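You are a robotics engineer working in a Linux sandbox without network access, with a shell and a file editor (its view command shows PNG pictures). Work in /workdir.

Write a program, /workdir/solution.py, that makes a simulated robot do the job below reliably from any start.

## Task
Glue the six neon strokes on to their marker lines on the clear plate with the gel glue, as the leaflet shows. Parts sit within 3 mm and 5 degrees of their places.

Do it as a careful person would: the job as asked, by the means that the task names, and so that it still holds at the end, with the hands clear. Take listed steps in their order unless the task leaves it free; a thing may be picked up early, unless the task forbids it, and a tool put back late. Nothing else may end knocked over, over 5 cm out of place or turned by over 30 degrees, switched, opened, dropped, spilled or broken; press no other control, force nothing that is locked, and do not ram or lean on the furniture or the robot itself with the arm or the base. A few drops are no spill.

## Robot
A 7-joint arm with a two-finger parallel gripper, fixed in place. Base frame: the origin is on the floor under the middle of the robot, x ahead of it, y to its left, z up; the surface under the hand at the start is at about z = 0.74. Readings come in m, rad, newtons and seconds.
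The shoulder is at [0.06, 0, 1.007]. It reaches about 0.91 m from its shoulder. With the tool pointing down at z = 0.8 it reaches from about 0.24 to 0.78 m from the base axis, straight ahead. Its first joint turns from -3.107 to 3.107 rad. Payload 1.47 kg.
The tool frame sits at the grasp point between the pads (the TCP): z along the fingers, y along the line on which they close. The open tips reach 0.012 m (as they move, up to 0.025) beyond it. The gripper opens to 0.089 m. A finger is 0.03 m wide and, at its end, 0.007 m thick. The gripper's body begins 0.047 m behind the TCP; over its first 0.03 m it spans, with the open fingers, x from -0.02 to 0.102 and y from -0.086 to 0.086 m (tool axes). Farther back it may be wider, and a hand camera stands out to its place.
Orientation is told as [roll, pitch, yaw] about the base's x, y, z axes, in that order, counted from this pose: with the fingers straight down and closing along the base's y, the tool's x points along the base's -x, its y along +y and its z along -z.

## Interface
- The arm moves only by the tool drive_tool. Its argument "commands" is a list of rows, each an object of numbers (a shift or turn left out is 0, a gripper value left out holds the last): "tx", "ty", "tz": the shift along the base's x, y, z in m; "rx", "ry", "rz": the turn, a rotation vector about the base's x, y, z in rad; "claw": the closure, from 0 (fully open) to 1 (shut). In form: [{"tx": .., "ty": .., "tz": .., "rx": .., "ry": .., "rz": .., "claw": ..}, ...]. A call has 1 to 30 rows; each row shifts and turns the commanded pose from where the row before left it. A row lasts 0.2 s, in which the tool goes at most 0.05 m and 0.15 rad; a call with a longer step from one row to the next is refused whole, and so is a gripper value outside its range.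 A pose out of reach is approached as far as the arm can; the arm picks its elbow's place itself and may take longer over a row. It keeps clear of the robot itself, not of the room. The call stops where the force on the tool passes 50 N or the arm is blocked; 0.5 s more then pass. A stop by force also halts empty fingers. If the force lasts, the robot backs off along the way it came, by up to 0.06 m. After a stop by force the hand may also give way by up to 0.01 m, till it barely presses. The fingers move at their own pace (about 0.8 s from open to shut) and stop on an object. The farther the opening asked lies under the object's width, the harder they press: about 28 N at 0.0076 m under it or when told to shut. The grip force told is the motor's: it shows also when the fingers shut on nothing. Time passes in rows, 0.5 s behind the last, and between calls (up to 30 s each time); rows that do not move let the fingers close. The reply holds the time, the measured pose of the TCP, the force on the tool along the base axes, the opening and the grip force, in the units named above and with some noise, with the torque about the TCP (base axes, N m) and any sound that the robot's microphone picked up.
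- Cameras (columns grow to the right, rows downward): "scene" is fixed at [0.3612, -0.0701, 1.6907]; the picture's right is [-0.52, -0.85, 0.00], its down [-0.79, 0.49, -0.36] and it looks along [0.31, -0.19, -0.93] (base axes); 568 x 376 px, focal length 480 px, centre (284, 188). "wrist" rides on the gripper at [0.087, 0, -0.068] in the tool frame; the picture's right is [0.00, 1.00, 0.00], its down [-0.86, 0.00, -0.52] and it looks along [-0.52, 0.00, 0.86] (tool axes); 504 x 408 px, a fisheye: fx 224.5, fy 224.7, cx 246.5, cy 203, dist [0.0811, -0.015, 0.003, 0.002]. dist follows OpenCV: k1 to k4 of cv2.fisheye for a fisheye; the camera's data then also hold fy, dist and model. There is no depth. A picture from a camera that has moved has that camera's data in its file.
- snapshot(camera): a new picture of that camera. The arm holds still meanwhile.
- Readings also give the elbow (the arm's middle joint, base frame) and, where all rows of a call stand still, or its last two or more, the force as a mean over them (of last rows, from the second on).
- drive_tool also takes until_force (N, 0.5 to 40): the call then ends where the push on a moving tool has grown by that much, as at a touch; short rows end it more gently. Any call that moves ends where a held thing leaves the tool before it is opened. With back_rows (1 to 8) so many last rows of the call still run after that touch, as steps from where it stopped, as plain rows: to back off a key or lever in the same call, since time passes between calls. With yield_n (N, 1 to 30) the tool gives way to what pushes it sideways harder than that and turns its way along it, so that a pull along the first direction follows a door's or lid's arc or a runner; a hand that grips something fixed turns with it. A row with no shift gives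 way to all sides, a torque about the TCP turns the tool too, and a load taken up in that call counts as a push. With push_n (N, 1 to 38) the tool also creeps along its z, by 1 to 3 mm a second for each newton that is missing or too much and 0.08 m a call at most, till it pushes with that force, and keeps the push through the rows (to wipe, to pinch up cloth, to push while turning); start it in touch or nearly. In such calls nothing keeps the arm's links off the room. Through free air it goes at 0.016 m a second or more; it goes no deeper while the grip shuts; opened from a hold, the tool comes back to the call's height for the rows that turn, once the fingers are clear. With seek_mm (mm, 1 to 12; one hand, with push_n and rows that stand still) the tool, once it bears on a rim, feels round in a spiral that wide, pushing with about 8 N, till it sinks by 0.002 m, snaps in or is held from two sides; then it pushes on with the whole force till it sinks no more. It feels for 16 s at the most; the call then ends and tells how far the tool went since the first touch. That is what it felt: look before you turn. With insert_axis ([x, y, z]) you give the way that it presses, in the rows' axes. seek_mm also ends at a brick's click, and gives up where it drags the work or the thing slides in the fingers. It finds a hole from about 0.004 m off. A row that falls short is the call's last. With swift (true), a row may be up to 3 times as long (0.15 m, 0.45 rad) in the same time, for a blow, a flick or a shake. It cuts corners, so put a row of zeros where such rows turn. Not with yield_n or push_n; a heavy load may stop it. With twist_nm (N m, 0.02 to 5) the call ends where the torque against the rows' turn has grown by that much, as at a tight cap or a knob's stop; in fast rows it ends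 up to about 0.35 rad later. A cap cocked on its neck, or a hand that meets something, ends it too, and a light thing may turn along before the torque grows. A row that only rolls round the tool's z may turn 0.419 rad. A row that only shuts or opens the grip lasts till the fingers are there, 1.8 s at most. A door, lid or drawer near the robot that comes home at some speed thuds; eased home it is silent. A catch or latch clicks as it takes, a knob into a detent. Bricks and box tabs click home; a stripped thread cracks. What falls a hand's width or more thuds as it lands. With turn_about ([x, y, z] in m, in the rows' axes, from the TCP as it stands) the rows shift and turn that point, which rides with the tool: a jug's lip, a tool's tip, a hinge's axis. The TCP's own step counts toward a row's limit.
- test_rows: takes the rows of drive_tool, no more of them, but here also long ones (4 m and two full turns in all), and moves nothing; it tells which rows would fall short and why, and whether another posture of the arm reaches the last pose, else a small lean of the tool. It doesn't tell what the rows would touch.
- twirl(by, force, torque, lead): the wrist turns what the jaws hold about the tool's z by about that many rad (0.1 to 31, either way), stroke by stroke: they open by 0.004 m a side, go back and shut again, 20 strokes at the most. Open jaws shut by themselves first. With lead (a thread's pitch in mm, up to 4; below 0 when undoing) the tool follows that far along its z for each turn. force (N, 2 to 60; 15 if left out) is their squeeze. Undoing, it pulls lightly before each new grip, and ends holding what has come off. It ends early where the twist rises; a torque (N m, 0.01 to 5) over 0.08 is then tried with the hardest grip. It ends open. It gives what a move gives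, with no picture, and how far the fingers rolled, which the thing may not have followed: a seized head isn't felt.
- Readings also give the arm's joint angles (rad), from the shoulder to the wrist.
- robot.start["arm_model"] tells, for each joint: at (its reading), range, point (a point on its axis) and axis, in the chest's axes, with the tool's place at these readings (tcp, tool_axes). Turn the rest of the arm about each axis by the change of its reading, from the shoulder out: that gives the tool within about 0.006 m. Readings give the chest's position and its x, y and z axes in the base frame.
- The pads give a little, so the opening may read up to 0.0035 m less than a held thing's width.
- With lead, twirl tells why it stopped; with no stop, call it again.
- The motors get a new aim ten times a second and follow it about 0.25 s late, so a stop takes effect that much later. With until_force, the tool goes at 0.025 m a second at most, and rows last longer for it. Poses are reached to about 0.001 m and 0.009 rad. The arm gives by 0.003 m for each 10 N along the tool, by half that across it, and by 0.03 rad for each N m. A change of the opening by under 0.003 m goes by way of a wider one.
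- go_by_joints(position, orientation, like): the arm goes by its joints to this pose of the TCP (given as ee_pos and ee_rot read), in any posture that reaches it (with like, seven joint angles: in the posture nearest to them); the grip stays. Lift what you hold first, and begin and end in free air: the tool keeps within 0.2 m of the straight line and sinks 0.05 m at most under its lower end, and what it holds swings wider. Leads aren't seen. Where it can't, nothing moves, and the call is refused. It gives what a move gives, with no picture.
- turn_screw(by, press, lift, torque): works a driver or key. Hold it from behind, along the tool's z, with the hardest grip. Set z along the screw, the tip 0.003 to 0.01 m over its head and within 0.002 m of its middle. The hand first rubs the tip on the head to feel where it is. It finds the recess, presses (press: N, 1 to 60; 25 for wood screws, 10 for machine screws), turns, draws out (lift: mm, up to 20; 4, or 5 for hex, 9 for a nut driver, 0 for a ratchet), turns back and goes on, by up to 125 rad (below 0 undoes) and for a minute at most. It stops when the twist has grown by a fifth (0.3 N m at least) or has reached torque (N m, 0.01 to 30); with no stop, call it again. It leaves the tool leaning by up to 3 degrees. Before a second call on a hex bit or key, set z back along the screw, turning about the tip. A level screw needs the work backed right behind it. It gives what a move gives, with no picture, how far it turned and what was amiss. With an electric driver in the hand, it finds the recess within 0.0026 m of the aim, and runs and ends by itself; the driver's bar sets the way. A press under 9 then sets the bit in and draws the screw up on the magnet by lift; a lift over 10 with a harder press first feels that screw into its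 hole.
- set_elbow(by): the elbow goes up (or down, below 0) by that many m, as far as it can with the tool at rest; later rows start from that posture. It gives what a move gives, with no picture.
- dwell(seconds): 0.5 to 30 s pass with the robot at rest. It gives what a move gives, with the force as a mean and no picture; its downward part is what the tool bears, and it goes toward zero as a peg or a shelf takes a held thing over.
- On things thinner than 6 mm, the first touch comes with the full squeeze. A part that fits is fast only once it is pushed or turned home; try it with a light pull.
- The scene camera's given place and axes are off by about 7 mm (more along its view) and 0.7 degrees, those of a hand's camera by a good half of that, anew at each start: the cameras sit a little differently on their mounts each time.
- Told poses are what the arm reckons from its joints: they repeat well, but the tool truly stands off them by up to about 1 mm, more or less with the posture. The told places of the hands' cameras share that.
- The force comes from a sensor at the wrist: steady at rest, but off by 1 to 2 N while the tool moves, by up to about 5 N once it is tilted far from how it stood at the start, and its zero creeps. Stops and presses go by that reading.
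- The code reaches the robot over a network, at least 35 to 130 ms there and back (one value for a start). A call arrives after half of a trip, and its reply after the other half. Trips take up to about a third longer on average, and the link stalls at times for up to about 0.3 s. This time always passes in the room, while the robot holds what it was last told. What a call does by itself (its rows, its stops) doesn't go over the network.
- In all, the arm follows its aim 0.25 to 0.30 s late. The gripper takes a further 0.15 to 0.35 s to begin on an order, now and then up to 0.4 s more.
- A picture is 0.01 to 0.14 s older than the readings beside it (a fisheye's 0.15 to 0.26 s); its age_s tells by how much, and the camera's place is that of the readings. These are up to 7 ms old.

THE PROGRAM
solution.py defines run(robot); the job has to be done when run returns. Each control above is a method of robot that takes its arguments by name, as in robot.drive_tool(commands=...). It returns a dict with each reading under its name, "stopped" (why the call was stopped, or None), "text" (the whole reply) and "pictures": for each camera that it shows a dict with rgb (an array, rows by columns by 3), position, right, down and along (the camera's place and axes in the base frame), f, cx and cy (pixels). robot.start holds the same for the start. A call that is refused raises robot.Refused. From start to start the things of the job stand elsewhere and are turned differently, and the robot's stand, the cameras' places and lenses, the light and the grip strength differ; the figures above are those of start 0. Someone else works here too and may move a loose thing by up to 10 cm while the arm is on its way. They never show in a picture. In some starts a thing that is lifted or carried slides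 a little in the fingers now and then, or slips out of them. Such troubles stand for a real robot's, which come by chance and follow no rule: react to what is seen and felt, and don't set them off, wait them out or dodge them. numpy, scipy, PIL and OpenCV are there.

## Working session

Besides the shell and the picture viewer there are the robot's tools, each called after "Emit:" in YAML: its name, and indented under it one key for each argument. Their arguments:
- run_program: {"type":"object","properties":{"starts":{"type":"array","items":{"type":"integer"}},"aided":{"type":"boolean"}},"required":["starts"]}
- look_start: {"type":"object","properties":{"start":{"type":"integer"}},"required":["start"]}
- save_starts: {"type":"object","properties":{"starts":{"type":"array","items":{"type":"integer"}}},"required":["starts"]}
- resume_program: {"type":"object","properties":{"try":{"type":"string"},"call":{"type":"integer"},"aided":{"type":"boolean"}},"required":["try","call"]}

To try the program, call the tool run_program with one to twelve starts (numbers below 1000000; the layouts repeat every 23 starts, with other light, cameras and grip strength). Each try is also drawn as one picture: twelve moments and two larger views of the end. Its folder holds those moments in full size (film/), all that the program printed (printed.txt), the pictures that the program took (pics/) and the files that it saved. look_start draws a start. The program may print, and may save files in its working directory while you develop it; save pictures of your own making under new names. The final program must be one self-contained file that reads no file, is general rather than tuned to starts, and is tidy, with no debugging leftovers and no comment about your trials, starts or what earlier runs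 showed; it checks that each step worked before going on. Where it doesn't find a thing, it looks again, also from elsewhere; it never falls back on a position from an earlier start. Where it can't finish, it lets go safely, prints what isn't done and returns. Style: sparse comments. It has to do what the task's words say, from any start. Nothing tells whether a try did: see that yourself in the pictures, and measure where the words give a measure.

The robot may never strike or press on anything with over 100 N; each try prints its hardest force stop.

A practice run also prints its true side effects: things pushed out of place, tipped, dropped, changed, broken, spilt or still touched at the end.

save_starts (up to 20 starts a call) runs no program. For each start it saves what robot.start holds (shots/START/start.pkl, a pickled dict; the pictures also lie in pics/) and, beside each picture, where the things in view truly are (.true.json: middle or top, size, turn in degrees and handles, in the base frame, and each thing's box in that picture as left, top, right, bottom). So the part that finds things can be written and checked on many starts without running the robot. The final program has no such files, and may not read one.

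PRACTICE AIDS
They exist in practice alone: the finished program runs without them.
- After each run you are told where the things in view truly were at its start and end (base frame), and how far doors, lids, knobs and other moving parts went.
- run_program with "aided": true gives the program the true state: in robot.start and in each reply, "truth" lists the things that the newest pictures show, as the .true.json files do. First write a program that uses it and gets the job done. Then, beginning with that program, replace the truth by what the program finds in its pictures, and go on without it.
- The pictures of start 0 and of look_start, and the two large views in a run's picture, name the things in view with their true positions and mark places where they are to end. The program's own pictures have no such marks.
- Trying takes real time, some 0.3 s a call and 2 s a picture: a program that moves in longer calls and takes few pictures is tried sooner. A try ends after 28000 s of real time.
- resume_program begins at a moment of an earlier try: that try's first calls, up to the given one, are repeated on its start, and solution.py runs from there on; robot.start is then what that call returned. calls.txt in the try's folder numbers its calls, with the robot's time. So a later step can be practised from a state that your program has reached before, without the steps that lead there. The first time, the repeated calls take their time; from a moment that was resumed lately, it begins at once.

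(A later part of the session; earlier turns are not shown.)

```bash
cd /workdir; for d in runs/033*; do echo $d; grep -v " route \| took \|TRUEPOSE\| level \| survey " $d/out.txt | sed 's/  */ /g' | cut -c1-125; done | head -100
```

```text
runs/033_start0
 59.4 p13 made out orange curl 0.95 Stroke [ 712.4 -112.8 740.9 0.1 -0.5 -132.1] 0
 59.4 p13 SEEN 4 0
 59.4 p13 turning 0.05 tilts [180. 89. 34. 57.] fall 0.001
 72.8 p14 over orange curl 0.92 [ 0.6 -2.5 0.6] err [-1. 3.7 0.8] tilt 0 / 180 cost 0.0
 94.5 p15 down [ 1.3 -2.3 -0. 0.1 -0.1 -0. ] [0.3, -0.4, 0.4] 5.2
 114.5 p19 made out orange curl 0.94 Tumbled [ 650.3 -25.3 755.2 -13. -106.9 97.2] 90
 114.5 p19 SEEN 4 90
 114.5 p19 turning 0.05 tilts [90. 0. 35. 55.] fall 0.0114
 128.6 p20 over orange curl 0.99 [0. 0. 0.] err [4.1 0.7 0.3] tilt 90 / 90 cost 0.0
 149.9 p21 down [-0.2 -0.4 -0.2 0.1 0.3 -0. ] [2.0, -0.1, 1.4] 5.1
 168.8 p25 made out orange curl 1.0 Stroke [638.8 -33.7 741.9 -0.4 1.6 177.3] 1
 175.9 p25 SEEN 4 180
 175.9 p25 turning 0.05 tilts [179. 89. 34. 57.] fall 0.001
 180.1 p26 over orange curl 1.0 [ 1.1 -3.1 -0. ] err [-0.3 3.2 1.9] tilt 180 / 179 cost 0.0
 186.6 p26 TROUBLE the fingers did not close on the orange curl
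 203.0 p30 made out short green stroke 0.95 Stroke [ 632. -114.7 741. -2.4 1.2 153.6] 2
 208.7 p30 SEEN 2 0
 208.7 p30 turning 0.008 tilts [178. 127. 2. 53.] fall 0.0112
 217.6 p31 over short green stroke 0.99 [-0.2 0.1 0. ] err [0. 0.5 1. ] tilt 0 / 178 cost 0.0
 236.3 p32 down [ 0.2 0.5 -0.7 -0.3 -0.2 -0.2] [2.1, 0.2, 1.1] 4.7
 257.1 p36 made out short green stroke 0.97 Stroke [ 586.9 -130.4 740.8 -1.1 1.8 94. ] 2
 261.4 p36 SEEN 2 0
 261.4 p36 turning 0.008 tilts [178. 127. 2. 53.] fall 0.0111
 264.4 p37 over short green stroke 0.99 [ 0. -0. -0.3] err [-0. -0.1 0.8] tilt 0 / 178 cost 0.0
 284.6 p38 down [ 0.4 -0.3 0.7 0.1 0.2 0.2] [-0.6, -0.4, -0.5] 4.9
 305.2 p42 made out short green stroke 0.99 Fallen [ 463.1 -219.7 739.6 -1.6 0.4 154. ] 1
 305.2 p42 facing [array([ 0. , -0. , 0.12, 0.11], dtype=float32), array([0.1 , 0.23, 0. , 0.03], dtype=float32)]
 305.2 p42 SEEN 2 90
 305.2 p42 fallen
 305.2 p42 fallen
 321.5 p46 made out pink hook 0.92 Stroke [ 550.1 -618.9 741.1 -1.9 0.6 150.8] 1
 330.0 p46 SEEN 5 0
 330.0 p46 turning 0.008 tilts [179. 90. 34. 57.] fall 0.0
 341.5 p47 over pink hook 0.89 [ 0. -1.7 -0.1] err [-2.3 1.2 1. ] tilt 0 / 179 cost 0.0
 368.2 p48 down [-2.5 -3. -0.6 -0.5 0. -0.1] [0.0, -0.2, 0.2] 5.1
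 386.4 p52 made out pink hook 0.93 Tumbled [ 417.8 -417.1 750.2 -7.3 -108.9 99.9] 90
 393.9 p52 SEEN 5 90
 393.9 p52 turning 0.016 tilts [90. 34. 0. 56.] fall 0.0033
 396.6 p53 over pink hook 1.0 [0.2 0.2 0. ] err [-0.6 -0.5 0.5] tilt 90 / 90 cost 0.0
 412.3 p54 down [-1. 0.7 -0.7 -0.2 0.1 0.1] [-0.1, -0.5, -0.1] 4.7
 429.6 p58 made out pink hook 0.93 Tumbled [ 422.6 -391.2 750.1 -9.5 -107.9 99. ] 90
 437.9 p58 SEEN 5 90
 437.9 p58 turning 0.016 tilts [90. 34. 0. 56.] fall 0.0032
 448.8 p59 over pink hook 1.0 [0. 0. 0.] err [-0.9 1.4 0.4] tilt 90 / 90 cost 0.0
 465.4 p60 down [-0.4 0.1 -0.8 0. 0.4 -0.2] [-0.3, -0.5, -0.3] 4.5
 483.1 p64 made out pink hook 0.92 Tumbled [ 415.1 -405.6 750.7 -94.4 -10.6 -57.4] 90
 483.1 p64 SEEN 5 90
 483.1 p64 turning 0.016 tilts [90. 34. 0. 56.] fall 0.0049
 491.6 p65 over pink hook 0.99 [0. 0. 0.] err [ 0.7 -0. 1.4] tilt 90 / 90 cost 0.0
 506.4 p66 down [-0.5 0.5 -0.8 0.2 0.4 -0.2] [1.5, 0.6, 1.8] 5.0
 527.5 p70 made out pink hook 0.91 Tumbled [ 403.9 -371.4 750.2 -93.9 -7.8 -59.8] 89
 534.0 p70 SEEN 5 90
 534.0 p70 turning 0.016 tilts [91. 34. 1. 56.] fall 0.0049
 540.2 p71 over pink hook 0.99 [-0.6 -0.3 0. ] err [ 1.5 -0.5 1.1] tilt 90 / 91 cost 0.0
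 561.4 p72 down [-0.6 0.4 0.4 0.5 -0.1 -0. ] [1.0, -1.2, -0.2] 4.8
 579.0 p76 made out pink hook 0.92 Tumbled [ 419.1 -348.8 750.1 -88.5 35.6 -64.5] 89
 579.0 p76 SEEN 5 90
 579.0 p76 turning 0.016 tilts [89. 34. 1. 56.] fall 0.0045
 592.9 p77 over pink hook 0.99 [-0.3 -0.1 -0. ] err [-0.1 -0.1 0.9] tilt 90 / 89 cost 0.0
 608.0 p78 down [ 1.6 -7. 10.5 0.3 -0.3 0. ] [0.8, -1.1, -0.1] 5.1
 625.4 p82 made out pink hook 0.93 Tumbled [ 407. -350.5 750.3 -87.9 40.3 -67.8] 89
 625.4 p82 SEEN 5 90
runs/033_start1
 60.2 p13 made out orange curl 0.94 Stroke [709. 218.3 739.7 0.9 -0.9 -75.4] 1
 60.2 p13 SEEN 4 0
 60.2 p13 turning 0.05 tilts [179. 107. 34. 40.] fall 0.0042
 68.5 p14 over orange curl 0.99 [-0.2 -0. -0. ] err [-0.8 1.9 -0.4] tilt 0 / 179 cost 0.0
 87.5 p15 down [ 0.4 0.2 -0. -0.1 -0.4 0.1] [0.5, 0.3, 0.1] 4.6
 105.0 p19 made out orange curl 0.94 Tumbled [ 655.4 185.6 753.8 -0.6 -122.5 121.9] 90
 114.3 p19 SEEN 4 90
 114.3 p19 turning 0.05 tilts [90. 0. 35. 56.] fall 0.0114
 119.8 p20 over orange curl 1.0 [-0.4 -0.1 0. ] err [2.3 0.9 0.3] tilt 90 / 90 cost 0.0
 138.6 p21 down [-0.1 0.8 -0.1 0.1 -0.1 -0.6] [0.0, -0.1, 0.3] 5.0
 157.0 p25 made out orange curl 0.99 Stroke [ 654.5 176.6 741.6 0.3 -1. -170.4] 1
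 157.0 p25 SEEN 4 180
 157.0 p25 turning 0.05 tilts [179. 89. 34. 57.] fall 0.001
 163.1 p26 over orange curl 1.0 [ 0.7 -3.2 -0.7] err [-1.5 2.4 1.5] tilt 180 / 179 cost 0.0
 183.5 p27 down [ 0.5 -2.4 -0.4 -0.2 0.3 -0.2] [0.5, 0.1, 0.1] 4.8
 203.0 p31 made out orange curl 0.94 Tumbled [656.6 175.2 754.2 -89.2 3.8 -12.9] 89
 210.9 p31 SEEN 4 90
 210.9 p31 turning 0.05 tilts [89. 17. 18. 55.] fall 0.0
 220.1 p32 over orange curl 1.0 [-0.4 -0. -0. ] err [0.3 0.3 0.7] tilt 90 / 89 cost 0.0
 242.2 p33 down [-0. -0.1 0.3 0.2 -0.2 -0.1] [-0.2, 0.2, 0.3] 4.4
 261.3 p37 made out orange curl 0.94 Stroke [ 654.4 174.9 739.8 0.4 -0.1 -166. ] 0
 268.7 p37 SEEN 4 0
 283.9 p41 made out short green stroke 0.99 Stroke [556.7 -1.6 740.1 0.3 0.2 131.8] 0
 289.7 p41 SEEN 2 0
 289.7 p41 turning 0.008 tilts [180. 129. 17. 53.] fall 0.0114
 298.1 p42 over short green stroke 0.99 [-0.3 0.4 0.3] err [ 0.3 -0.5 0.1] tilt 0 / 180 cost 0.0
 316.7 p43 down [ 1. 0.2 0.1 -0. -0.1 0.1] [0.3, -0.4, 0.0] 4.8
 337.7 p47 made out short green stroke 0.99 Fallen [563.5 0.9 739.3 0. -0.8 7.8] 1
 337.7 p47 facing [array([0.01, 0.01, 0.15, 0.1 ], dtype=float32), array([0.08, 0.18, 0. , 0.07], dtype=float32)]
 342.4 p47 SEEN 2 90
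 342.4 p47 fallen
 342.4 p47 fallen
 357.9 p51 made out pink hook 0.95 Stroke [ 712.5 -296.4 740.1 0.2 -1.5 -122.3] 1
 364.7 p51 SEEN 5 0
 364.7 p51 turning 0.008 tilts [179. 90. 34. 57.] fall 0.0
 375.9 p52 over pink hook 0.86 [4.2 0.7 0.1] err [-1.9 2.7 0.1] tilt 0 / 179 cost 0.0
```

```bash
cd /workdir; ls; wc -l src/*.py; ls dev | head -100; cat dev/build.sh
```

```text
bak
dev
pics
runs
shots
solution.py
src
start0
  302 src/10_head.py
  221 src/20_view.py
  166 src/30_strokes.py
  159 src/35_things.py
  187 src/50_arm.py
  305 src/60_room.py
  601 src/70_job.py
 1941 total
base.py
build.sh
cam.py
dbg.py
ed.py
exp_bond.py
exp_bond2.py
exp_bond3.py
exp_bond4.py
exp_fall.py
exp_flip.py
exp_grip.py
exp_post.py
exp_survey.py
exp_turn.py
load.py
mont.py
o.sh
ov.py
pv.py
sum.py
t1.py
t10.py
t11.py
t12.py
t13.py
t14.py
t15.py
t16.py
t17.py
t18.py
t19.py
t2.py
t20.py
t21.py
t22.py
t23.py
t24.py
t25.py
t26.py
t27.py
t28.py
t29.py
t3.py
t30.py
t31.py
t32.py
t33.py
t34.py
t35.py
t36.py
t37.py
t38.py
t39.py
t4.py
t40.py
t41.py
t42.py
t43.py
t44.py
t45.py
t46.py
t47.py
t48.py
t49.py
t5.py
t50.py
t51.py
t52.py
t53.py
t54.py
t55.py
t56.py
t57.py
t58.py
t59.py
t6.py
t7.py
t8.py
t9.py
w.py
w_both.py
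w_bottle.py
w_strokes.py
#!/bin/bash
# build.sh [final | extra.py ...]
cd /workdir
python3 - "$@" <<'P'
import sys,glob
final=sys.argv[1:]==['final']
files=sorted(glob.glob('src/*.py'))+([] if final else ['dev/dbg.py']+sys.argv[1:])
text='\n\n\n'.join(open(f).read().strip('\n') for f in files)+'\n'
if final: text=''.join(l for l in text.splitlines(True) if not l.rstrip().endswith('# dbg'))
open('solution.py','w').write(text)
P
python3 -c "exec(open('/workdir/solution.py').read())"
```

```bash
cd /workdir; cat src/10_head.py src/20_view.py src/30_strokes.py
```

```text
"""Glue the six neon strokes of the cocktail sign on to their marker lines."""
from copy import copy
from functools import cached_property, lru_cache
from itertools import islice, product

import cv2
import numpy as np
from scipy.ndimage import map_coordinates
from scipy.optimize import least_squares
from scipy.spatial import cKDTree
from scipy.spatial.transform import Rotation

MM = 0.001
UP = np.array([0.0, 0.0, 1.0])
TABLE_Z = 0.74
PLATE_RISE = 7 * MM
SHOULDER = np.array([0.06, 0.0, 1.007])
MAX_OPENING = 0.0888


class Trouble(Exception):
    """A step did not work."""


class Stuck(Trouble):
    """Something has fallen into the wet glue and set there."""


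# ---------------------------------------------------------------- geometry

def pose(position=(0, 0, 0), rotation=None):
    T = np.eye(4)
    T[:3, 3] = position
    if rotation is not None:
        T[:3, :3] = rotation
    return T


def turn(axis, angle):
    return Rotation.from_euler(axis, angle).as_matrix()


def flat_pose(x, y, z, yaw):
    return pose((x, y, z), turn("z", yaw))


def nudge(v):
    return pose(v[:3], Rotation.from_rotvec(v[3:6]).as_matrix())


def inverse(T):
    return pose(-T[:3, :3].T @ T[:3, 3], T[:3, :3].T)


def apply(T, points):
    return np.asarray(points) @ T[:3, :3].T + T[:3, 3]


def shifted(T, by):
    return pose(T[:3, 3] + by, T[:3, :3])


def tilt_of(T):
    return np.arccos(np.clip(T[2, 2], -1, 1))


def yaw_of(T):
    return np.arctan2(T[1, 0], T[0, 0])


def wrap(angle):
    return (angle + np.pi) % (2 * np.pi) - np.pi


def norm(v):
    return np.linalg.norm(v, axis=-1)


def at_height(xy, z):
    xy = np.asarray(xy, float)
    return np.concatenate([xy, np.broadcast_to(z, xy.shape[:-1])[..., None]], axis=-1)


DOWN = np.diag([-1.0, 1.0, -1.0])


def hand(position, yaw, lean=0.0):
    """Tool pose; the camera looks along yaw, and lean swings the fingertips that way."""
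    return pose(position, turn("z", yaw) @ turn("y", -lean) @ DOWN)


def bearing(position):
    return np.arctan2(position[1] - SHOULDER[1], position[0] - SHOULDER[0])


def outward(position):
    a = bearing(position)
    return np.array([np.cos(a), np.sin(a), 0.0])


# ---------------------------------------------------------------- the sign

def arc(centre, radius, angles):
    return np.asarray(centre) + radius * np.c_[np.cos(angles), np.sin(angles)]


def bent(a, b, c, radius):
    a, b, c = (np.array(p, float) for p in (a, b, c))
    u, v = (a - b) / norm(a - b), (c - b) / norm(c - b)
    half = np.arccos(u @ v) / 2
    centre = b + (u + v) / norm(u + v) * radius / np.sin(half)
    first, last = (np.arctan2(*(b + w * radius / np.tan(half) - centre)[::-1]) for w in (u, v))
    return np.vstack([a, arc(centre, radius, first + wrap(last - first) * np.linspace(0, 1, 6)), c])


HALF_WIDTH, HEIGHT = 4 * MM, 16 * MM
LEVELS = np.array([0, 3, 6, 9, 12, 13.2, 14.3, 15.2, 15.8]) * MM
SEEN_HIGHER = 0.8 * MM  # the foot's edge is lost in shadow


def half_width(z):
    return np.sqrt(np.maximum(HALF_WIDTH ** 2 - np.maximum(z - HEIGHT + HALF_WIDTH, 0) ** 2, 0))


class Stroke:
    """A wall with a round top. Its frame is the plate's, moved to the middle of its foot.

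    dots are shares of its length. A hold is a place on the wall (mm from the start, or from the end
    if below 0) or, across the curl, a direction and a shift."""
    half, height, tip_rise = HALF_WIDTH, HEIGHT, 4 * MM

    def __init__(self, name, colour, line_mm, dots, holds):
        self.name, self.colour = name, colour
        line = np.array(line_mm, float) * MM
        self.runs = np.r_[0, np.cumsum(norm(np.diff(line, axis=0)))]
        self.length = self.runs[-1]
        self.straight = len(line) == 2
        self.line = line
        middle = self.along(np.linspace(0, self.length, 50))[0].mean(0)
        self.line = line - middle
        self.home = pose(at_height(middle, 0))
        self.homes = [self.home, self.home @ flat_pose(0, 0, 0, np.pi)] if self.straight else [self.home]
        self.dots = np.array(dots) * self.length
        self.holds = [self._wall_hold(h * MM) if np.isscalar(h) else self._span_hold(*h) for h in holds]
        self.spine = self.along(np.linspace(0, self.length, int(self.length / (2 * MM)) + 1))[0]
        self.core = at_height(self.spine[1:-1], self.height / 2)
        self.hull = self.skin([0.0], 5 * MM)

    def _wall_hold(self, s):
        p, t = self.along(s % self.length)
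        return flat_pose(*p, 0, np.arctan2(t[1], t[0])), 2 * self.half

    def _span_hold(self, degrees, shift_mm):
        centre = at_height(CURL_CENTRE * MM, 0) - self.home[:3, 3]
        place = pose(centre, turn("z", np.radians(degrees + 90))) @ pose((shift_mm * MM, 0, 0))
        return place, 2 * (CURL_RADIUS * MM + HALF_WIDTH)

    def along(self, s):
        def point(q):
            return np.stack([np.interp(q, self.runs, self.line[:, k]) for k in (0, 1)], axis=-1)

        tangent = point(s + 1.5 * MM) - point(s - 1.5 * MM)
        return point(s), tangent / norm(tangent)[..., None]

    def offsets(self, xy):
        """How far points lie aside of the line, and beyond its ends."""
        legs = np.diff(self.line, axis=0) / np.diff(self.runs)[:, None]
        starts = self.line[:-1]
        ahead = xy @ legs.T - (starts * legs).sum(1)
        normals = legs[:, ::-1] * [1, -1]
        aside = xy @ normals.T - (starts * normals).sum(1)
        gaps = np.hypot(aside, ahead - np.clip(ahead, 0, np.diff(self.runs)))
        leg = gaps.argmin(-1)[..., None]
        gap, aside, run = (np.take_along_axis(a, leg, -1)[..., 0] for a in (gaps, aside, ahead + self.runs[:-1]))
        beyond = np.maximum(-run, run - self.length)
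        return np.where(beyond > 0, np.abs(aside), gap), beyond

    def gaps(self, origin, rays):
        """How far these rays pass by; below 0 where they meet the stroke."""
        sink = np.maximum(-rays[:, 2:], 0.05)
        runs = (origin[2] - SEEN_HIGHER - LEVELS) / sink
        aside, beyond = self.offsets(origin[:2] + rays[:, None, :2] * runs[..., None])
        return np.maximum(aside - half_width(LEVELS), beyond).min(1)

    def on_cut_end(self, origin, rays):
        """Which of these rays meet one of the cut ends, where the colour is broken by the wires."""
        hit = np.zeros(len(rays), bool)
        for p, t, side in zip(*self.along(np.array([0, self.length])), (-1, 1)):
            end = inverse(flat_pose(*p, 0, np.arctan2(*(side * t)[::-1])))
            o, d = apply(end, origin), rays @ end[:3, :3].T
            q = o + d * (o[0] / np.maximum(-d[:, :1], 1e-6))
            hit |= (o[0] > 0) & (np.abs(q[:, 1]) < self.half + 2 * MM) & (np.abs(q[:, 2] - 4 * MM) < 8 * MM)
        return hit

    def could_cover(self, points):
        return 0.6 < np.sqrt(points.var(0).sum() / self.spine.var(0).sum()) < 1.9

    def rough_yaw(self, points):
        return min(np.radians(np.arange(0, 360, 8)),
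                   key=lambda a: (cKDTree(self.spine).query(points @ turn("z", a)[:2, :2])[0] ** 2).sum())

    def skin(self, levels, step=1.5 * MM):
        p, t = self.along(np.linspace(0, self.length, int(self.length / step) + 1))
        n = t[:, ::-1] * [1, -1]
        return np.vstack([at_height(p + side * half_width(z) * n, z) for z in levels for side in (-1, 1)])


CURL_CENTRE, CURL_RADIUS = np.array([-58.0, 52.0]), 21
STROKES = [
    Stroke("blue vee", "blue", bent((-58, 25), (0, -33), (58, 25), 12), (0.12, 0.5, 0.88), (50, -50, 40, -40, 22, -22)),
    Stroke("long blue stroke", "blue", [(-62, 40), (62, 40)], (0.2, 0.5, 0.8), (62, 45, -45, 25, -25)),
    Stroke("short green stroke", "green", [(0, -38), (0, -72)], (0.27, 0.73), (17,)),
    Stroke("long green stroke", "green", [(-36, -83), (36, -83)], (0.2, 0.8), (36, 13, -13, 8, -8)),
    Stroke("orange curl", "orange", arc(CURL_CENTRE, CURL_RADIUS, np.radians(np.linspace(-5, 205, 15))),
           (0.25, 0.75), ((10, 0), (12, 5), (14, 7))),
    Stroke("pink hook", "pink", bent((12, 50), (28, 78), (66, 84), 15), (0.3, 0.8), (-15, -11, 10, 13, 16)),
]


class Bottle:
    """The glue bottle's yellow body between two heights. Its frame is at the nozzle's tip."""
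    name, colour = "glue bottle", "yellow"
    RADIUS, TOP, ROUNDING = 12.7 * MM, 97 * MM, 4 * MM

    def __init__(self, low, high):
        self.low, self.high = low, high
        self.core = at_height(np.zeros((12, 2)), np.linspace(low + 6 * MM, self.TOP - 6 * MM, 12))
        self.hull = np.vstack([(0, 0, 0), at_height(arc((0, 0), self.RADIUS, np.arange(6)), low)])

    def gaps(self, origin, rays):
        nearest = -(rays[:, :2] @ origin[:2]) / np.maximum(norm(rays[:, :2]) ** 2, 0.01)
        p = origin + rays[:, None] * (nearest[:, None] + np.linspace(-0.04, 0.04, 81))[..., None]
        q = np.stack([norm(p[..., :2]) - self.RADIUS, p[..., 2] - self.high], axis=-1) + self.ROUNDING
        rounded = norm(np.maximum(q, 0)) + np.minimum(q.max(-1), 0) - self.ROUNDING
        return np.maximum(rounded, self.low - p[..., 2]).min(1)

    def could_cover(self, points):
        return 10 * MM < np.sqrt(points.var(0).sum()) < 80 * MM

    def rough_yaw(self, points):
        return 0.0


BOTTLE, BOTTLE_IN_HOLDER = Bottle(31.8 * MM, 95 * MM), Bottle(46 * MM, Bottle.TOP)
HOLDER_FLOOR, HOLDER_DEPTH = 12 * MM, 48 * MM


class Fallen(Stroke):
    """Something straight that lies on its side: a stroke with its round edge to +y, the bottle with its nozzle to +x.

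    upright is the thing's own frame in this one."""

    def __init__(self, thing):
        self.thing, angles = thing, np.radians(np.arange(0, 181, 15))
        if thing is BOTTLE:
            length, self.half, self.height = thing.TOP - thing.low, thing.RADIUS, 2 * thing.RADIUS
            self.left = self.half * np.sin(angles)
            self.right = -self.left
            self.upright = pose((thing.TOP - length / 2, 0, self.half), turn("y", -np.pi / 2) @ turn("z", np.pi))
        else:
            length, self.half, self.height, self.tip_rise = thing.length, HEIGHT / 2, 2 * HALF_WIDTH, 1.5 * MM
            self.left, self.right = self.half - HALF_WIDTH * (1 - np.sin(angles)), -self.half
            self.upright = pose((0, -self.half, HALF_WIDTH), turn("x", -np.pi / 2)) @ inverse(thing.holds[0][0])
        self.levels = self.height * (1 - np.cos(angles)) / 2
        super().__init__(thing.name, thing.colour, [(0, 0), (length / MM, 0)], (),
                         length / MM * np.array([0.5, 0.35, 0.65, 0.22, 0.78, 0.05, 0.95]))

    def gaps(self, origin, rays):
        runs = (origin[2] - self.levels) / np.maximum(-rays[:, 2:], 0.05)
        x, y = origin[0] + rays[:, :1] * runs, origin[1] + rays[:, 1:2] * runs
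        return np.max([y - self.left, self.right - y, np.abs(x) - self.length / 2], axis=0).min(1)


class Tumbled(Stroke):
    """A stroke in any attitude. Its holds are at half its height, across its walls or from its foot to its top.

    Turned over by twin, it has nearly the same outline."""

    def __init__(self, thing):
        vars(self).update(vars(thing), thing=thing, hull=thing.skin([0.0, HEIGHT], 5 * MM))
        chord, middle = self.line[-1] - self.line[0], pose(HEIGHT / 2 * UP)
        between = flat_pose(*(self.line[0] + chord / 2), HEIGHT / 2, np.arctan2(chord[1], chord[0]))
        self.twin = between @ pose(rotation=turn("y", np.pi)) @ inverse(between)
        self.holds = [(place @ middle, width) for place, width in thing.holds[:4]] + [
            (self._wall_hold(share * self.length)[0] @ middle @ pose(rotation=turn("x", np.pi / 2)), HEIGHT)
            for share in (0.5, 0.2, 0.8)]

    def gaps(self, origin, rays):
        def distance(runs):
            p = origin + rays[:, None] * runs[..., None]
            aside, beyond = self.offsets(p[..., :2])
            wall = np.hypot(aside, np.maximum(p[..., 2] - HEIGHT + HALF_WIDTH, 0)) - HALF_WIDTH
            return np.max([wall, beyond, -p[..., 2]], axis=0)

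        reach = norm(self.hull).max() + 4 * MM
        runs = np.arange(-reach, reach, 4 * MM) - (rays @ origin)[:, None]
        nearest = np.take_along_axis(runs, distance(runs).argmin(1)[:, None], 1)
        return distance(nearest + np.linspace(-3.6, 3.6, 13) * MM).min(1)


FALLEN = {thing: Fallen(thing) for thing in [BOTTLE] + [s for s in STROKES if s.straight]}
TUMBLED = {stroke: Tumbled(stroke) for stroke in STROKES}
# ---------------------------------------------------------------- pictures

def told_place(picture):
    u, _, vt = np.linalg.svd(np.array([picture[k] for k in ("right", "down", "along")], float).T)
    return pose(picture["position"], u @ vt)


class View:
    """A picture with its camera. mount is the shared correction of that camera's told pose."""

    def __init__(self, picture, told, mount):
        self.rgb = np.asarray(picture["rgb"])
        self.told, self.mount = told, mount
        self.focal = np.array([picture["f"], picture.get("fy", picture["f"])], float)
        self.centre = np.array([picture["cx"], picture["cy"]], float)
        self.fisheye = np.array(picture["dist"], float) if picture.get("model") == "fisheye" else None
        self.size = np.array(self.rgb.shape[1::-1])

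    @property
    def camera(self):
        return self.told @ nudge(self.mount)

    @cached_property
    def table_light(self):
        return np.percentile(self.rgb[::4, ::4].max(2), 75)

    @cached_property
    def shade(self):
        return cv2.GaussianBlur(self.rgb.astype(np.float32), (0, 0), 0.6).max(2) / self.table_light

    @cached_property
    def chroma(self):
        """Red against green and blue against both, where 0 is the table's tint."""
        log = np.log(cv2.GaussianBlur(self.rgb.astype(np.float32), (0, 0), 0.6) + 6)
        chroma = log @ np.array([[1, -0.5], [-1, -0.5], [0, 1]], np.float32)
        return chroma - np.median(chroma[self.shade > 0.4][::7], axis=0)

    @cached_property
    def plain(self):
        """1 where the picture is as bright and colourless as the table."""
        return ((self.shade > 0.55) & (norm(self.chroma) < 0.3)).astype(np.float32)

    def _stretch(self, angle):
        return 1 + angle ** 2 * np.polyval(self.fisheye[::-1], angle ** 2)

    def project(self, points):
        q = apply(inverse(self.camera), points)
        if self.fisheye is None:
            return q[..., :2] / np.maximum(q[..., 2:], 1e-3) * self.focal + self.centre
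        r = norm(q[..., :2]) + 1e-12
        angle = np.minimum(np.arctan2(r, q[..., 2]), 1.6)
        return q[..., :2] * (angle * self._stretch(angle) / r)[..., None] * self.focal + self.centre

    def local_rays(self, pixels):
        m = (np.asarray(pixels, float) - self.centre) / self.focal
        r = norm(m) + 1e-12
        angle = np.arctan(r)
        if self.fisheye is not None:
            for _ in range(10):
                angle = r / self._stretch(angle)
        return at_height(m * (np.sin(angle) / r)[..., None], np.cos(angle))

    def rays(self, pixels):
        return self.local_rays(pixels) @ self.camera[:3, :3].T

    def on_level(self, pixels, z):
< truncated lines 369-386 >
... x, y = (np.arange(AREA_LOW[k], AREA_HIGH[k], step) for k in (0, 1))
    return at_height(np.stack(np.meshgrid(x, y, indexing="ij"), axis=-1), z)


def spot_plate(view):
    """Match the marker drawing in a picture seen from above; gives (score, x, y, yaw)."""
    step, half = 2 * MM, 62
    grid = area_grid(step, TABLE_Z + PLATE_RISE)
    top = view.warp(view.rgb[..., 1].astype(np.float32), grid) + 4
    ground = cv2.morphologyEx(top, cv2.MORPH_CLOSE, np.ones((7, 7)))
    dark = cv2.GaussianBlur(np.clip(1 - top / ground - 0.1, 0, 0.5), (0, 0), 1.6)
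    dark += np.random.default_rng(0).normal(0, 0.01, dark.shape).astype(np.float32)

    def match(yaw, image, corner):
        template = np.zeros((2 * half + 1,) * 2, np.float32)
        for s in STROKES:
            p = apply(flat_pose(0, 0, 0, yaw) @ s.home, at_height(s.line, 0))[:, 1::-1] / step + half
            cv2.polylines(template, [np.int32(p * 16)], False, 1.0, 2, shift=4)
        scores = cv2.matchTemplate(image, cv2.GaussianBlur(template, (0, 0), 1.6), cv2.TM_CCOEFF_NORMED)
        return scores.max(), corner + np.unravel_index(scores.argmax(), scores.shape), yaw

    _, cell, yaw = max((match(a, dark, np.zeros(2, int)) for a in np.radians(np.arange(0, 360, 6))),
                       key=lambda m: m[0])
    corner = np.maximum(cell - 5, 0)
    patch = dark[corner[0]:cell[0] + 2 * half + 6, corner[1]:cell[1] + 2 * half + 6]
    score, cell, yaw = max((match(yaw + a, patch, corner) for a in np.radians(np.arange(-4, 5))),
                           key=lambda m: m[0])
    return (score, *(AREA_LOW + (cell + half) * step), yaw)


def line_probes(stroke):
    """Points on a marker line, the way to search from each, and which of them are its ends."""
    p, t = stroke.along(np.arange(4 * MM, stroke.length - 3 * MM, 4 * MM))
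    ends, out = stroke.along(np.array([0, stroke.length]))
    return (np.vstack([p, ends]) + stroke.home[:2, 3],
            np.vstack([t[:, ::-1] * [1, -1], out * [[-1], [1]]]),
            np.arange(len(p) + 2) >= len(p))


def dark_line_offset(profile, is_end):
    """Index of a dark line's middle, or of its end, in a profile with 0.25 mm steps."""
    if is_end:
        dark, light = np.median(profile[:12]), profile[-20:-8]
        level = (dark + np.median(light)) / 2
        k = np.argmax(profile > level)
        if dark > 0.55 * np.median(light) or light.min() < 0.8 * np.median(light) or k < 8:
            return None
        return k - (profile[k] - level) / (profile[k] - profile[k - 1])
    k = np.argmin(profile[10:-10]) + 10
    dim, bright = sorted((profile[:k].max(), profile[k:].max()))
    if profile[k] >= 0.55 * dim or dim < 0.7 * bright:
        return None
    level = (profile[k] + dim) / 2
    a, b = k - np.argmax(profile[k::-1] > level), k + np.argmax(profile[k:] > level)
    a = a + (profile[a] - level) / (profile[a] - profile[a + 1])
    b = b - (profile[b] - level) / (profile[b] - profile[b - 1])
    return (a + b) / 2 if 14 < b - a < 28 else None


def line_marks(view, plate, strokes):
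    """Where the bare lines show in a picture: plate points, search ways and camera rays."""
    points, ways, is_end = (np.concatenate(a) for a in zip(*map(line_probes, strokes)))
    steps = np.arange(-32, 33) * 0.25 * MM
    pixels = view.project(apply(plate, at_height(points[:, None] + ways[:, None] * steps[:, None], 0)))
    profiles = view.sample(view.rgb[..., 1].astype(float), pixels)
    sharp = norm(pixels[:, -1] - pixels[:, 0]) > 8
    inside = np.all((pixels > 0) & (pixels < view.size - 1), axis=(1, 2))
    found, seen = [], []
    for i in np.flatnonzero(sharp & inside):
        k = dark_line_offset(profiles[i], is_end[i])
        if k is not None:
            found.append(i)
            seen.append([np.interp(k, np.arange(len(steps)), pixels[i, :, c]) for c in (0, 1)])
    return points[found], ways[found], view.local_rays(np.reshape(seen, (-1, 2)))


def line_misfit(camera, plate, marks):
    points, ways, rays = marks
    T = inverse(plate) @ camera
    d = rays @ T[:3, :3].T
    hit = T[:2, 3] - d[:, :2] * T[2, 3] / d[:, 2:]
    return ((hit - points) * ways).sum(1) / MM


def slide_on_lines(view, plate, strokes):
    """The plate pose, shifted by up to 2 cm to where this picture shows its lines."""
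    points, ways, is_end = (np.concatenate(a) for a in zip(*map(line_probes, strokes)))
    span = np.arange(-20, 21, 2) * MM
    shifts = np.stack(np.meshgrid(span, span), axis=-1).reshape(-1, 1, 2)
    left, middle, right = (
        np.log(view.sample(view.rgb[..., 1] + 8.0, view.project(apply(plate, at_height(
            points[~is_end] + side * ways[~is_end] + shifts, 0))))) for side in (-6 * MM, 0, 6 * MM))
    score = np.clip(np.minimum(left, right) - middle, 0, 1).sum(1)
    return plate @ pose(at_height(shifts[score.argmax(), 0], 0))


def calibrate(views, plate, level_known):
    """Fit the plate's pose and the wrist camera's mount to the lines in several pictures."""
    mount, level = views[0].mount, plate[2, 3]
    for k in range(4):
        marks = [line_marks(v, plate if k else slide_on_lines(v, plate, STROKES), STROKES) for v in views]

        def unpack(x):
            return x[:6], plate @ flat_pose(*x[6:])

        def misfit(x):
            m, p = unpack(x)
            prior = np.r_[m / np.repeat([0.02, 0.04], 3), (p[2, 3] - level) / (0.02 * MM if level_known else 0.01)]
            return np.concatenate([line_misfit(v.told @ nudge(m), p, k) for v, k in zip(views, marks)] + [prior])

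        fit = least_squares(misfit, np.r_[mount, np.zeros(4)], loss="soft_l1", f_scale=0.3, x_scale=MM)
        mount[:], plate = unpack(fit.x)
    good = int((np.abs(fit.fun) < 0.6).sum())
    if good < 40 * len(views) or good < 0.75 * len(fit.fun):
        raise Trouble("the marker lines do not show clearly")
    return plate


def track_plate(view, plate, strokes, in_the_way):
    """The plate's pose, trimmed by the lines of these strokes, and how many marks bear it out."""
    spread = np.array([1.5 * MM, 1.5 * MM, 0.004])
    marks = line_marks(view, plate, strokes)
    for shape, T in in_the_way:
        camera = inverse(T) @ view.camera
        marks = [m[shape.gaps(camera[:3, 3], marks[2] @ camera[:3, :3].T) > 2 * MM] for m in marks]

    def place(x):
        return plate @ flat_pose(*(x * spread)[:2], 0, x[2] * spread[2])

    fit = least_squares(lambda x: np.r_[line_misfit(view.camera, place(x), marks), x / 2], np.zeros(3),
                        loss="soft_l1", f_scale=0.3)
    return place(fit.x), int((np.abs(fit.fun[:-3]) < 0.7).sum())


def dot_shows(view, plate, stroke, s):
    """Whether the line is covered by something pale at this place."""
    spots = stroke.along(s + np.arange(-3, 4) * MM)[0]
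    return view.sample(view.shade, view.project(apply(plate @ stroke.home, at_height(spots, MM)))).max() > 0.55
# ---------------------------------------------------------------- finding coloured things

TINTS = {"blue": (-0.45, 0.65), "green": (-0.62, -0.08), "pink": (0.52, 0.1), "orange": (0.5, -0.8),
         "yellow": (0.13, -1.3)}


def colour_mask(view, colour, closing):
    tint = np.array(TINTS[colour])
    along, across = (view.chroma @ w / (tint @ tint) for w in (tint, tint[::-1] * [1, -1]))
    mask = (along > 0.42) & (np.abs(across) < 0.1 + 0.22 * along)
    return cv2.morphologyEx(mask.astype(np.uint8), cv2.MORPH_CLOSE, np.ones((closing, closing), np.uint8))


def trace(view, contour):
    """Outline pixels moved to the middle of their colour step, and which may be a hiding thing's edge."""
    way = (np.roll(contour, -2, 0) - np.roll(contour, 2, 0))[:, ::-1] * [-1, 1]
    way = way / (norm(way)[:, None] + 1e-6)
    pixels = (contour[:, None] + way[:, None] * np.arange(-1.5, 4.1, 0.5)[:, None]).astype(np.float32)
    profile = cv2.remap(view.rgb.astype(np.float32), pixels[..., 0], pixels[..., 1], cv2.INTER_LINEAR)
    apart = norm(profile - profile[:, -1:])
    apart /= apart[:, :7].max(1, keepdims=True) + 1e-6
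    reach = np.clip(0.5 * np.clip(2 * apart[:, 1:] - 0.5, 0, 1).sum(1) - 1.25, -0.5, 2.5)
    light = profile.max(2) / view.table_light
    doubtful = (light[:, -3:].min(1) < 0.3) | (light[:, 4:].min(1) < np.minimum(0.25, 0.7 * light[:, 0]))
    doubtful |= np.any((contour < 3) | (contour > view.size - 4), axis=1)
    return contour + way * np.where(doubtful, 0, reach)[:, None], doubtful


def contours(mask):
    found = cv2.findContours(mask, cv2.RETR_EXTERNAL, cv2.CHAIN_APPROX_NONE)[0]
    return [c[:, 0] for c in found if cv2.contourArea(c) >= 10]


class Outline:
    """The edge of some coloured spots in one picture, for fitting a shape to."""

    def __init__(self, view, mask, spots):
        pixels, doubtful = (np.concatenate(a) for a in zip(*(trace(view, c) for c in spots)))
        every = len(pixels) // 250 + 1
        self.view, self.mask, self.origin = view, mask, view.camera[:3, 3]
        self.rays, self.doubtful = view.rays(pixels[::every]), doubtful[::every]

    def gaps(self, shape, T):
        return shape.gaps(apply(inverse(T), self.origin), self.rays @ T[:3, :3])

    def keep(self, chosen):
        self.rays, self.doubtful = self.rays[chosen], self.doubtful[chosen]

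    def agreement(self, shape, T):
        """0 to 1: the share of the outline that lies on the shape's, times that of the shape in colour."""
        allowed = 0.5 * MM + 0.8 * norm(T[:3, 3] - self.origin) / self.view.focal[0]
        on_edge = np.abs(self.gaps(shape, T)[~self.doubtful]) < allowed
        core = self.view.project(apply(T, shape.core))
        coloured = self.view.sample(self.mask, core) > 0
        lit = self.view.sample(self.view.shade, core) > 0.3
        return on_edge.sum() / (len(on_edge) + 1) * coloured.sum() / max((coloured | lit).sum(), 1)


def fit(shape, outlines, start, spread, pivot=np.eye(4)):
    """The best pose near start; spread tells how far it may be shifted and turned in the pivot's frame."""
    free, doubtful = np.flatnonzero(spread), np.concatenate([o.doubtful for o in outlines])
    weight = np.sqrt(max(len(doubtful) / len(outlines) / 60, 1))

    def place(x):
        step = np.zeros(6)
        step[free] = x[1:] * np.asarray(spread)[free]
        return start @ pivot @ nudge(step) @ inverse(pivot)

    def misfit(x):
        T = place(x)
        gaps = np.concatenate([o.gaps(shape, T) for o in outlines]) / MM - 0.3 * x[0]
        gaps = np.where(doubtful, np.maximum(gaps - 0.3, 0), gaps)
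        return np.r_[gaps / (0.25 + gaps ** 2) ** 0.25 * 2, weight * x]

    return place(least_squares(misfit, np.zeros(len(free) + 1), xtol=1e-3, ftol=1e-3, max_nfev=25).x)


ANYHOW = (0.02, 0.02, 0.02, 0.5, 0.5, 0.5)
ASKEW = (0.02, 0.02, 0.01, 0.1, 0.1, 0.5)
SLOPING = (0.02, 0.02, 0.01, 0, 0.15, 0.5)
ON_LEVEL = (0.02, 0.02, 0, 0, 0, 0.5)
UPRIGHT = (0.01, 0.01, 0, 0, 0, 0)
SAGGED = (0.1 * MM, 0.4 * MM, 0.01, 0.004, 0, 0.01)
SWUNG = (1 * MM, 0.4 * MM, 0.01, 0.004, 0.1, 0)


def sightings(shape, view, z):
    """(score, pose) for each spot that could be this shape, standing at height z."""
    mask, found = colour_mask(view, shape.colour, 3), []
    for spot in contours(mask):
        points = view.on_level(spot[::len(spot) // 100 + 1], z + shape.core[:, 2].mean())[:, :2]
        middle = points.mean(0)
        if norm(middle - SHOULDER[:2]) > 1.0 or not shape.could_cover(points - middle):
            continue
        outline = Outline(view, mask, [spot])
        T = fit(shape, [outline], flat_pose(*middle, z, shape.rough_yaw(points - middle)), ON_LEVEL)
        found.append((outline.agreement(shape, T) * (1 - outline.doubtful.mean()), T))
    return found


def find(shape, views, z):
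    """Where the pictures agree that the shape stands, or None."""
    seen = [s for view in views for s in sightings(shape, view, z) if s[0] > 0.5]

    def support(sighting):
        return sum(score ** 4 for score, T in seen if norm(T[:3, 3] - sighting[1][:3, 3]) < 8 * MM) + sighting[0]

    best = max(seen, key=support, default=None)
    return best[1] if best and support(best) > 1.2 else None


def outline_near(shape, view, T, others):
    """The outline of the shape's colour around T, less that of look-alikes; None if there is none."""
    mask = colour_mask(view, shape.colour, 7)
    core = cKDTree(view.project(apply(T, shape.core)))
    spots = [c for c in contours(mask) if core.query(c)[0].min() < 40]
    if not spots:
        return None
    outline = Outline(view, mask, spots)
    for other, place in others:
        if other.colour == shape.colour:
            outline.keep(outline.gaps(other, place) > 1.5 * MM)
    return outline


def refit(shape, views, start, spread, others=(), pivot=np.eye(4)):
    """(agreement, pose) of a shape that is expected near start; others are look-alikes with their poses."""
    outlines, T = [o for o in (outline_near(shape, view, start, others) for view in views) if o], start
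    for limit in (12 * MM, 4 * MM):
        for outline in outlines:
            outline.keep(outline.gaps(shape, T) < limit)
        outlines = [o for o in outlines if (~o.doubtful).sum() >= 12]
        if len(outlines) < min(len(views), 2):
            return 0.0, start
        T = fit(shape, outlines, start if limit > 5 * MM else T, spread, pivot)
        if isinstance(shape, Stroke) and not isinstance(shape, Tumbled):
            for o in outlines:
                o.doubtful |= shape.on_cut_end(apply(inverse(T), o.origin), o.rays @ T[:3, :3])
    return np.mean([o.agreement(shape, T) for o in outlines]), T


def mismatch(stroke, view, T, others):
    """The area (pixels) where the picture belies the stroke's pose: its colour outside it, or none inside."""
    corners = view.project(apply(T, stroke.skin([0.0, HEIGHT], 5 * MM)))
    low, high = (np.clip(c, 0, view.size - 1).astype(int) for c in (corners.min(0) - 25, corners.max(0) + 25))
    pixels = np.stack(np.meshgrid(*(np.arange(a, b + 1, 2) for a, b in zip(low, high))), axis=-1)
    rays, window = view.rays(pixels.reshape(-1, 2)), (pixels[..., 1], pixels[..., 0])

    def gaps(shape, place):
        return shape.gaps(apply(inverse(place), view.camera[:3, 3]), rays @ place[:3, :3]).reshape(pixels.shape[:2])

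    gap, coloured = gaps(stroke, T), colour_mask(view, stroke.colour, 9)[window] > 0
    spots = cv2.connectedComponents(coloured.astype(np.uint8))[1]
    extra = np.isin(spots, spots[coloured & (gap < 0)]) & (gap > 2 * MM)
    for other, place in others:
        if other.colour == stroke.colour:
            extra &= gaps(other, place) > 2.5 * MM
    missing = (gap < -1.5 * MM) & ~coloured & (view.shade[window] > 0.45)
    return 4 * int(cv2.morphologyEx((extra | missing).astype(np.uint8), cv2.MORPH_OPEN, np.ones((2, 2))).sum())


def pinch_of(shape, in_hand):
    """The frame, in the thing's own, in which it can sag and swing between the pads."""
    tool = inverse(in_hand)
    spot = shape.core[norm(shape.core - apply(tool, (0, 0, 0.015))).argmin()]
    return flat_pose(*spot, np.arctan2(-tool[0, 1], tool[1, 1]))
```

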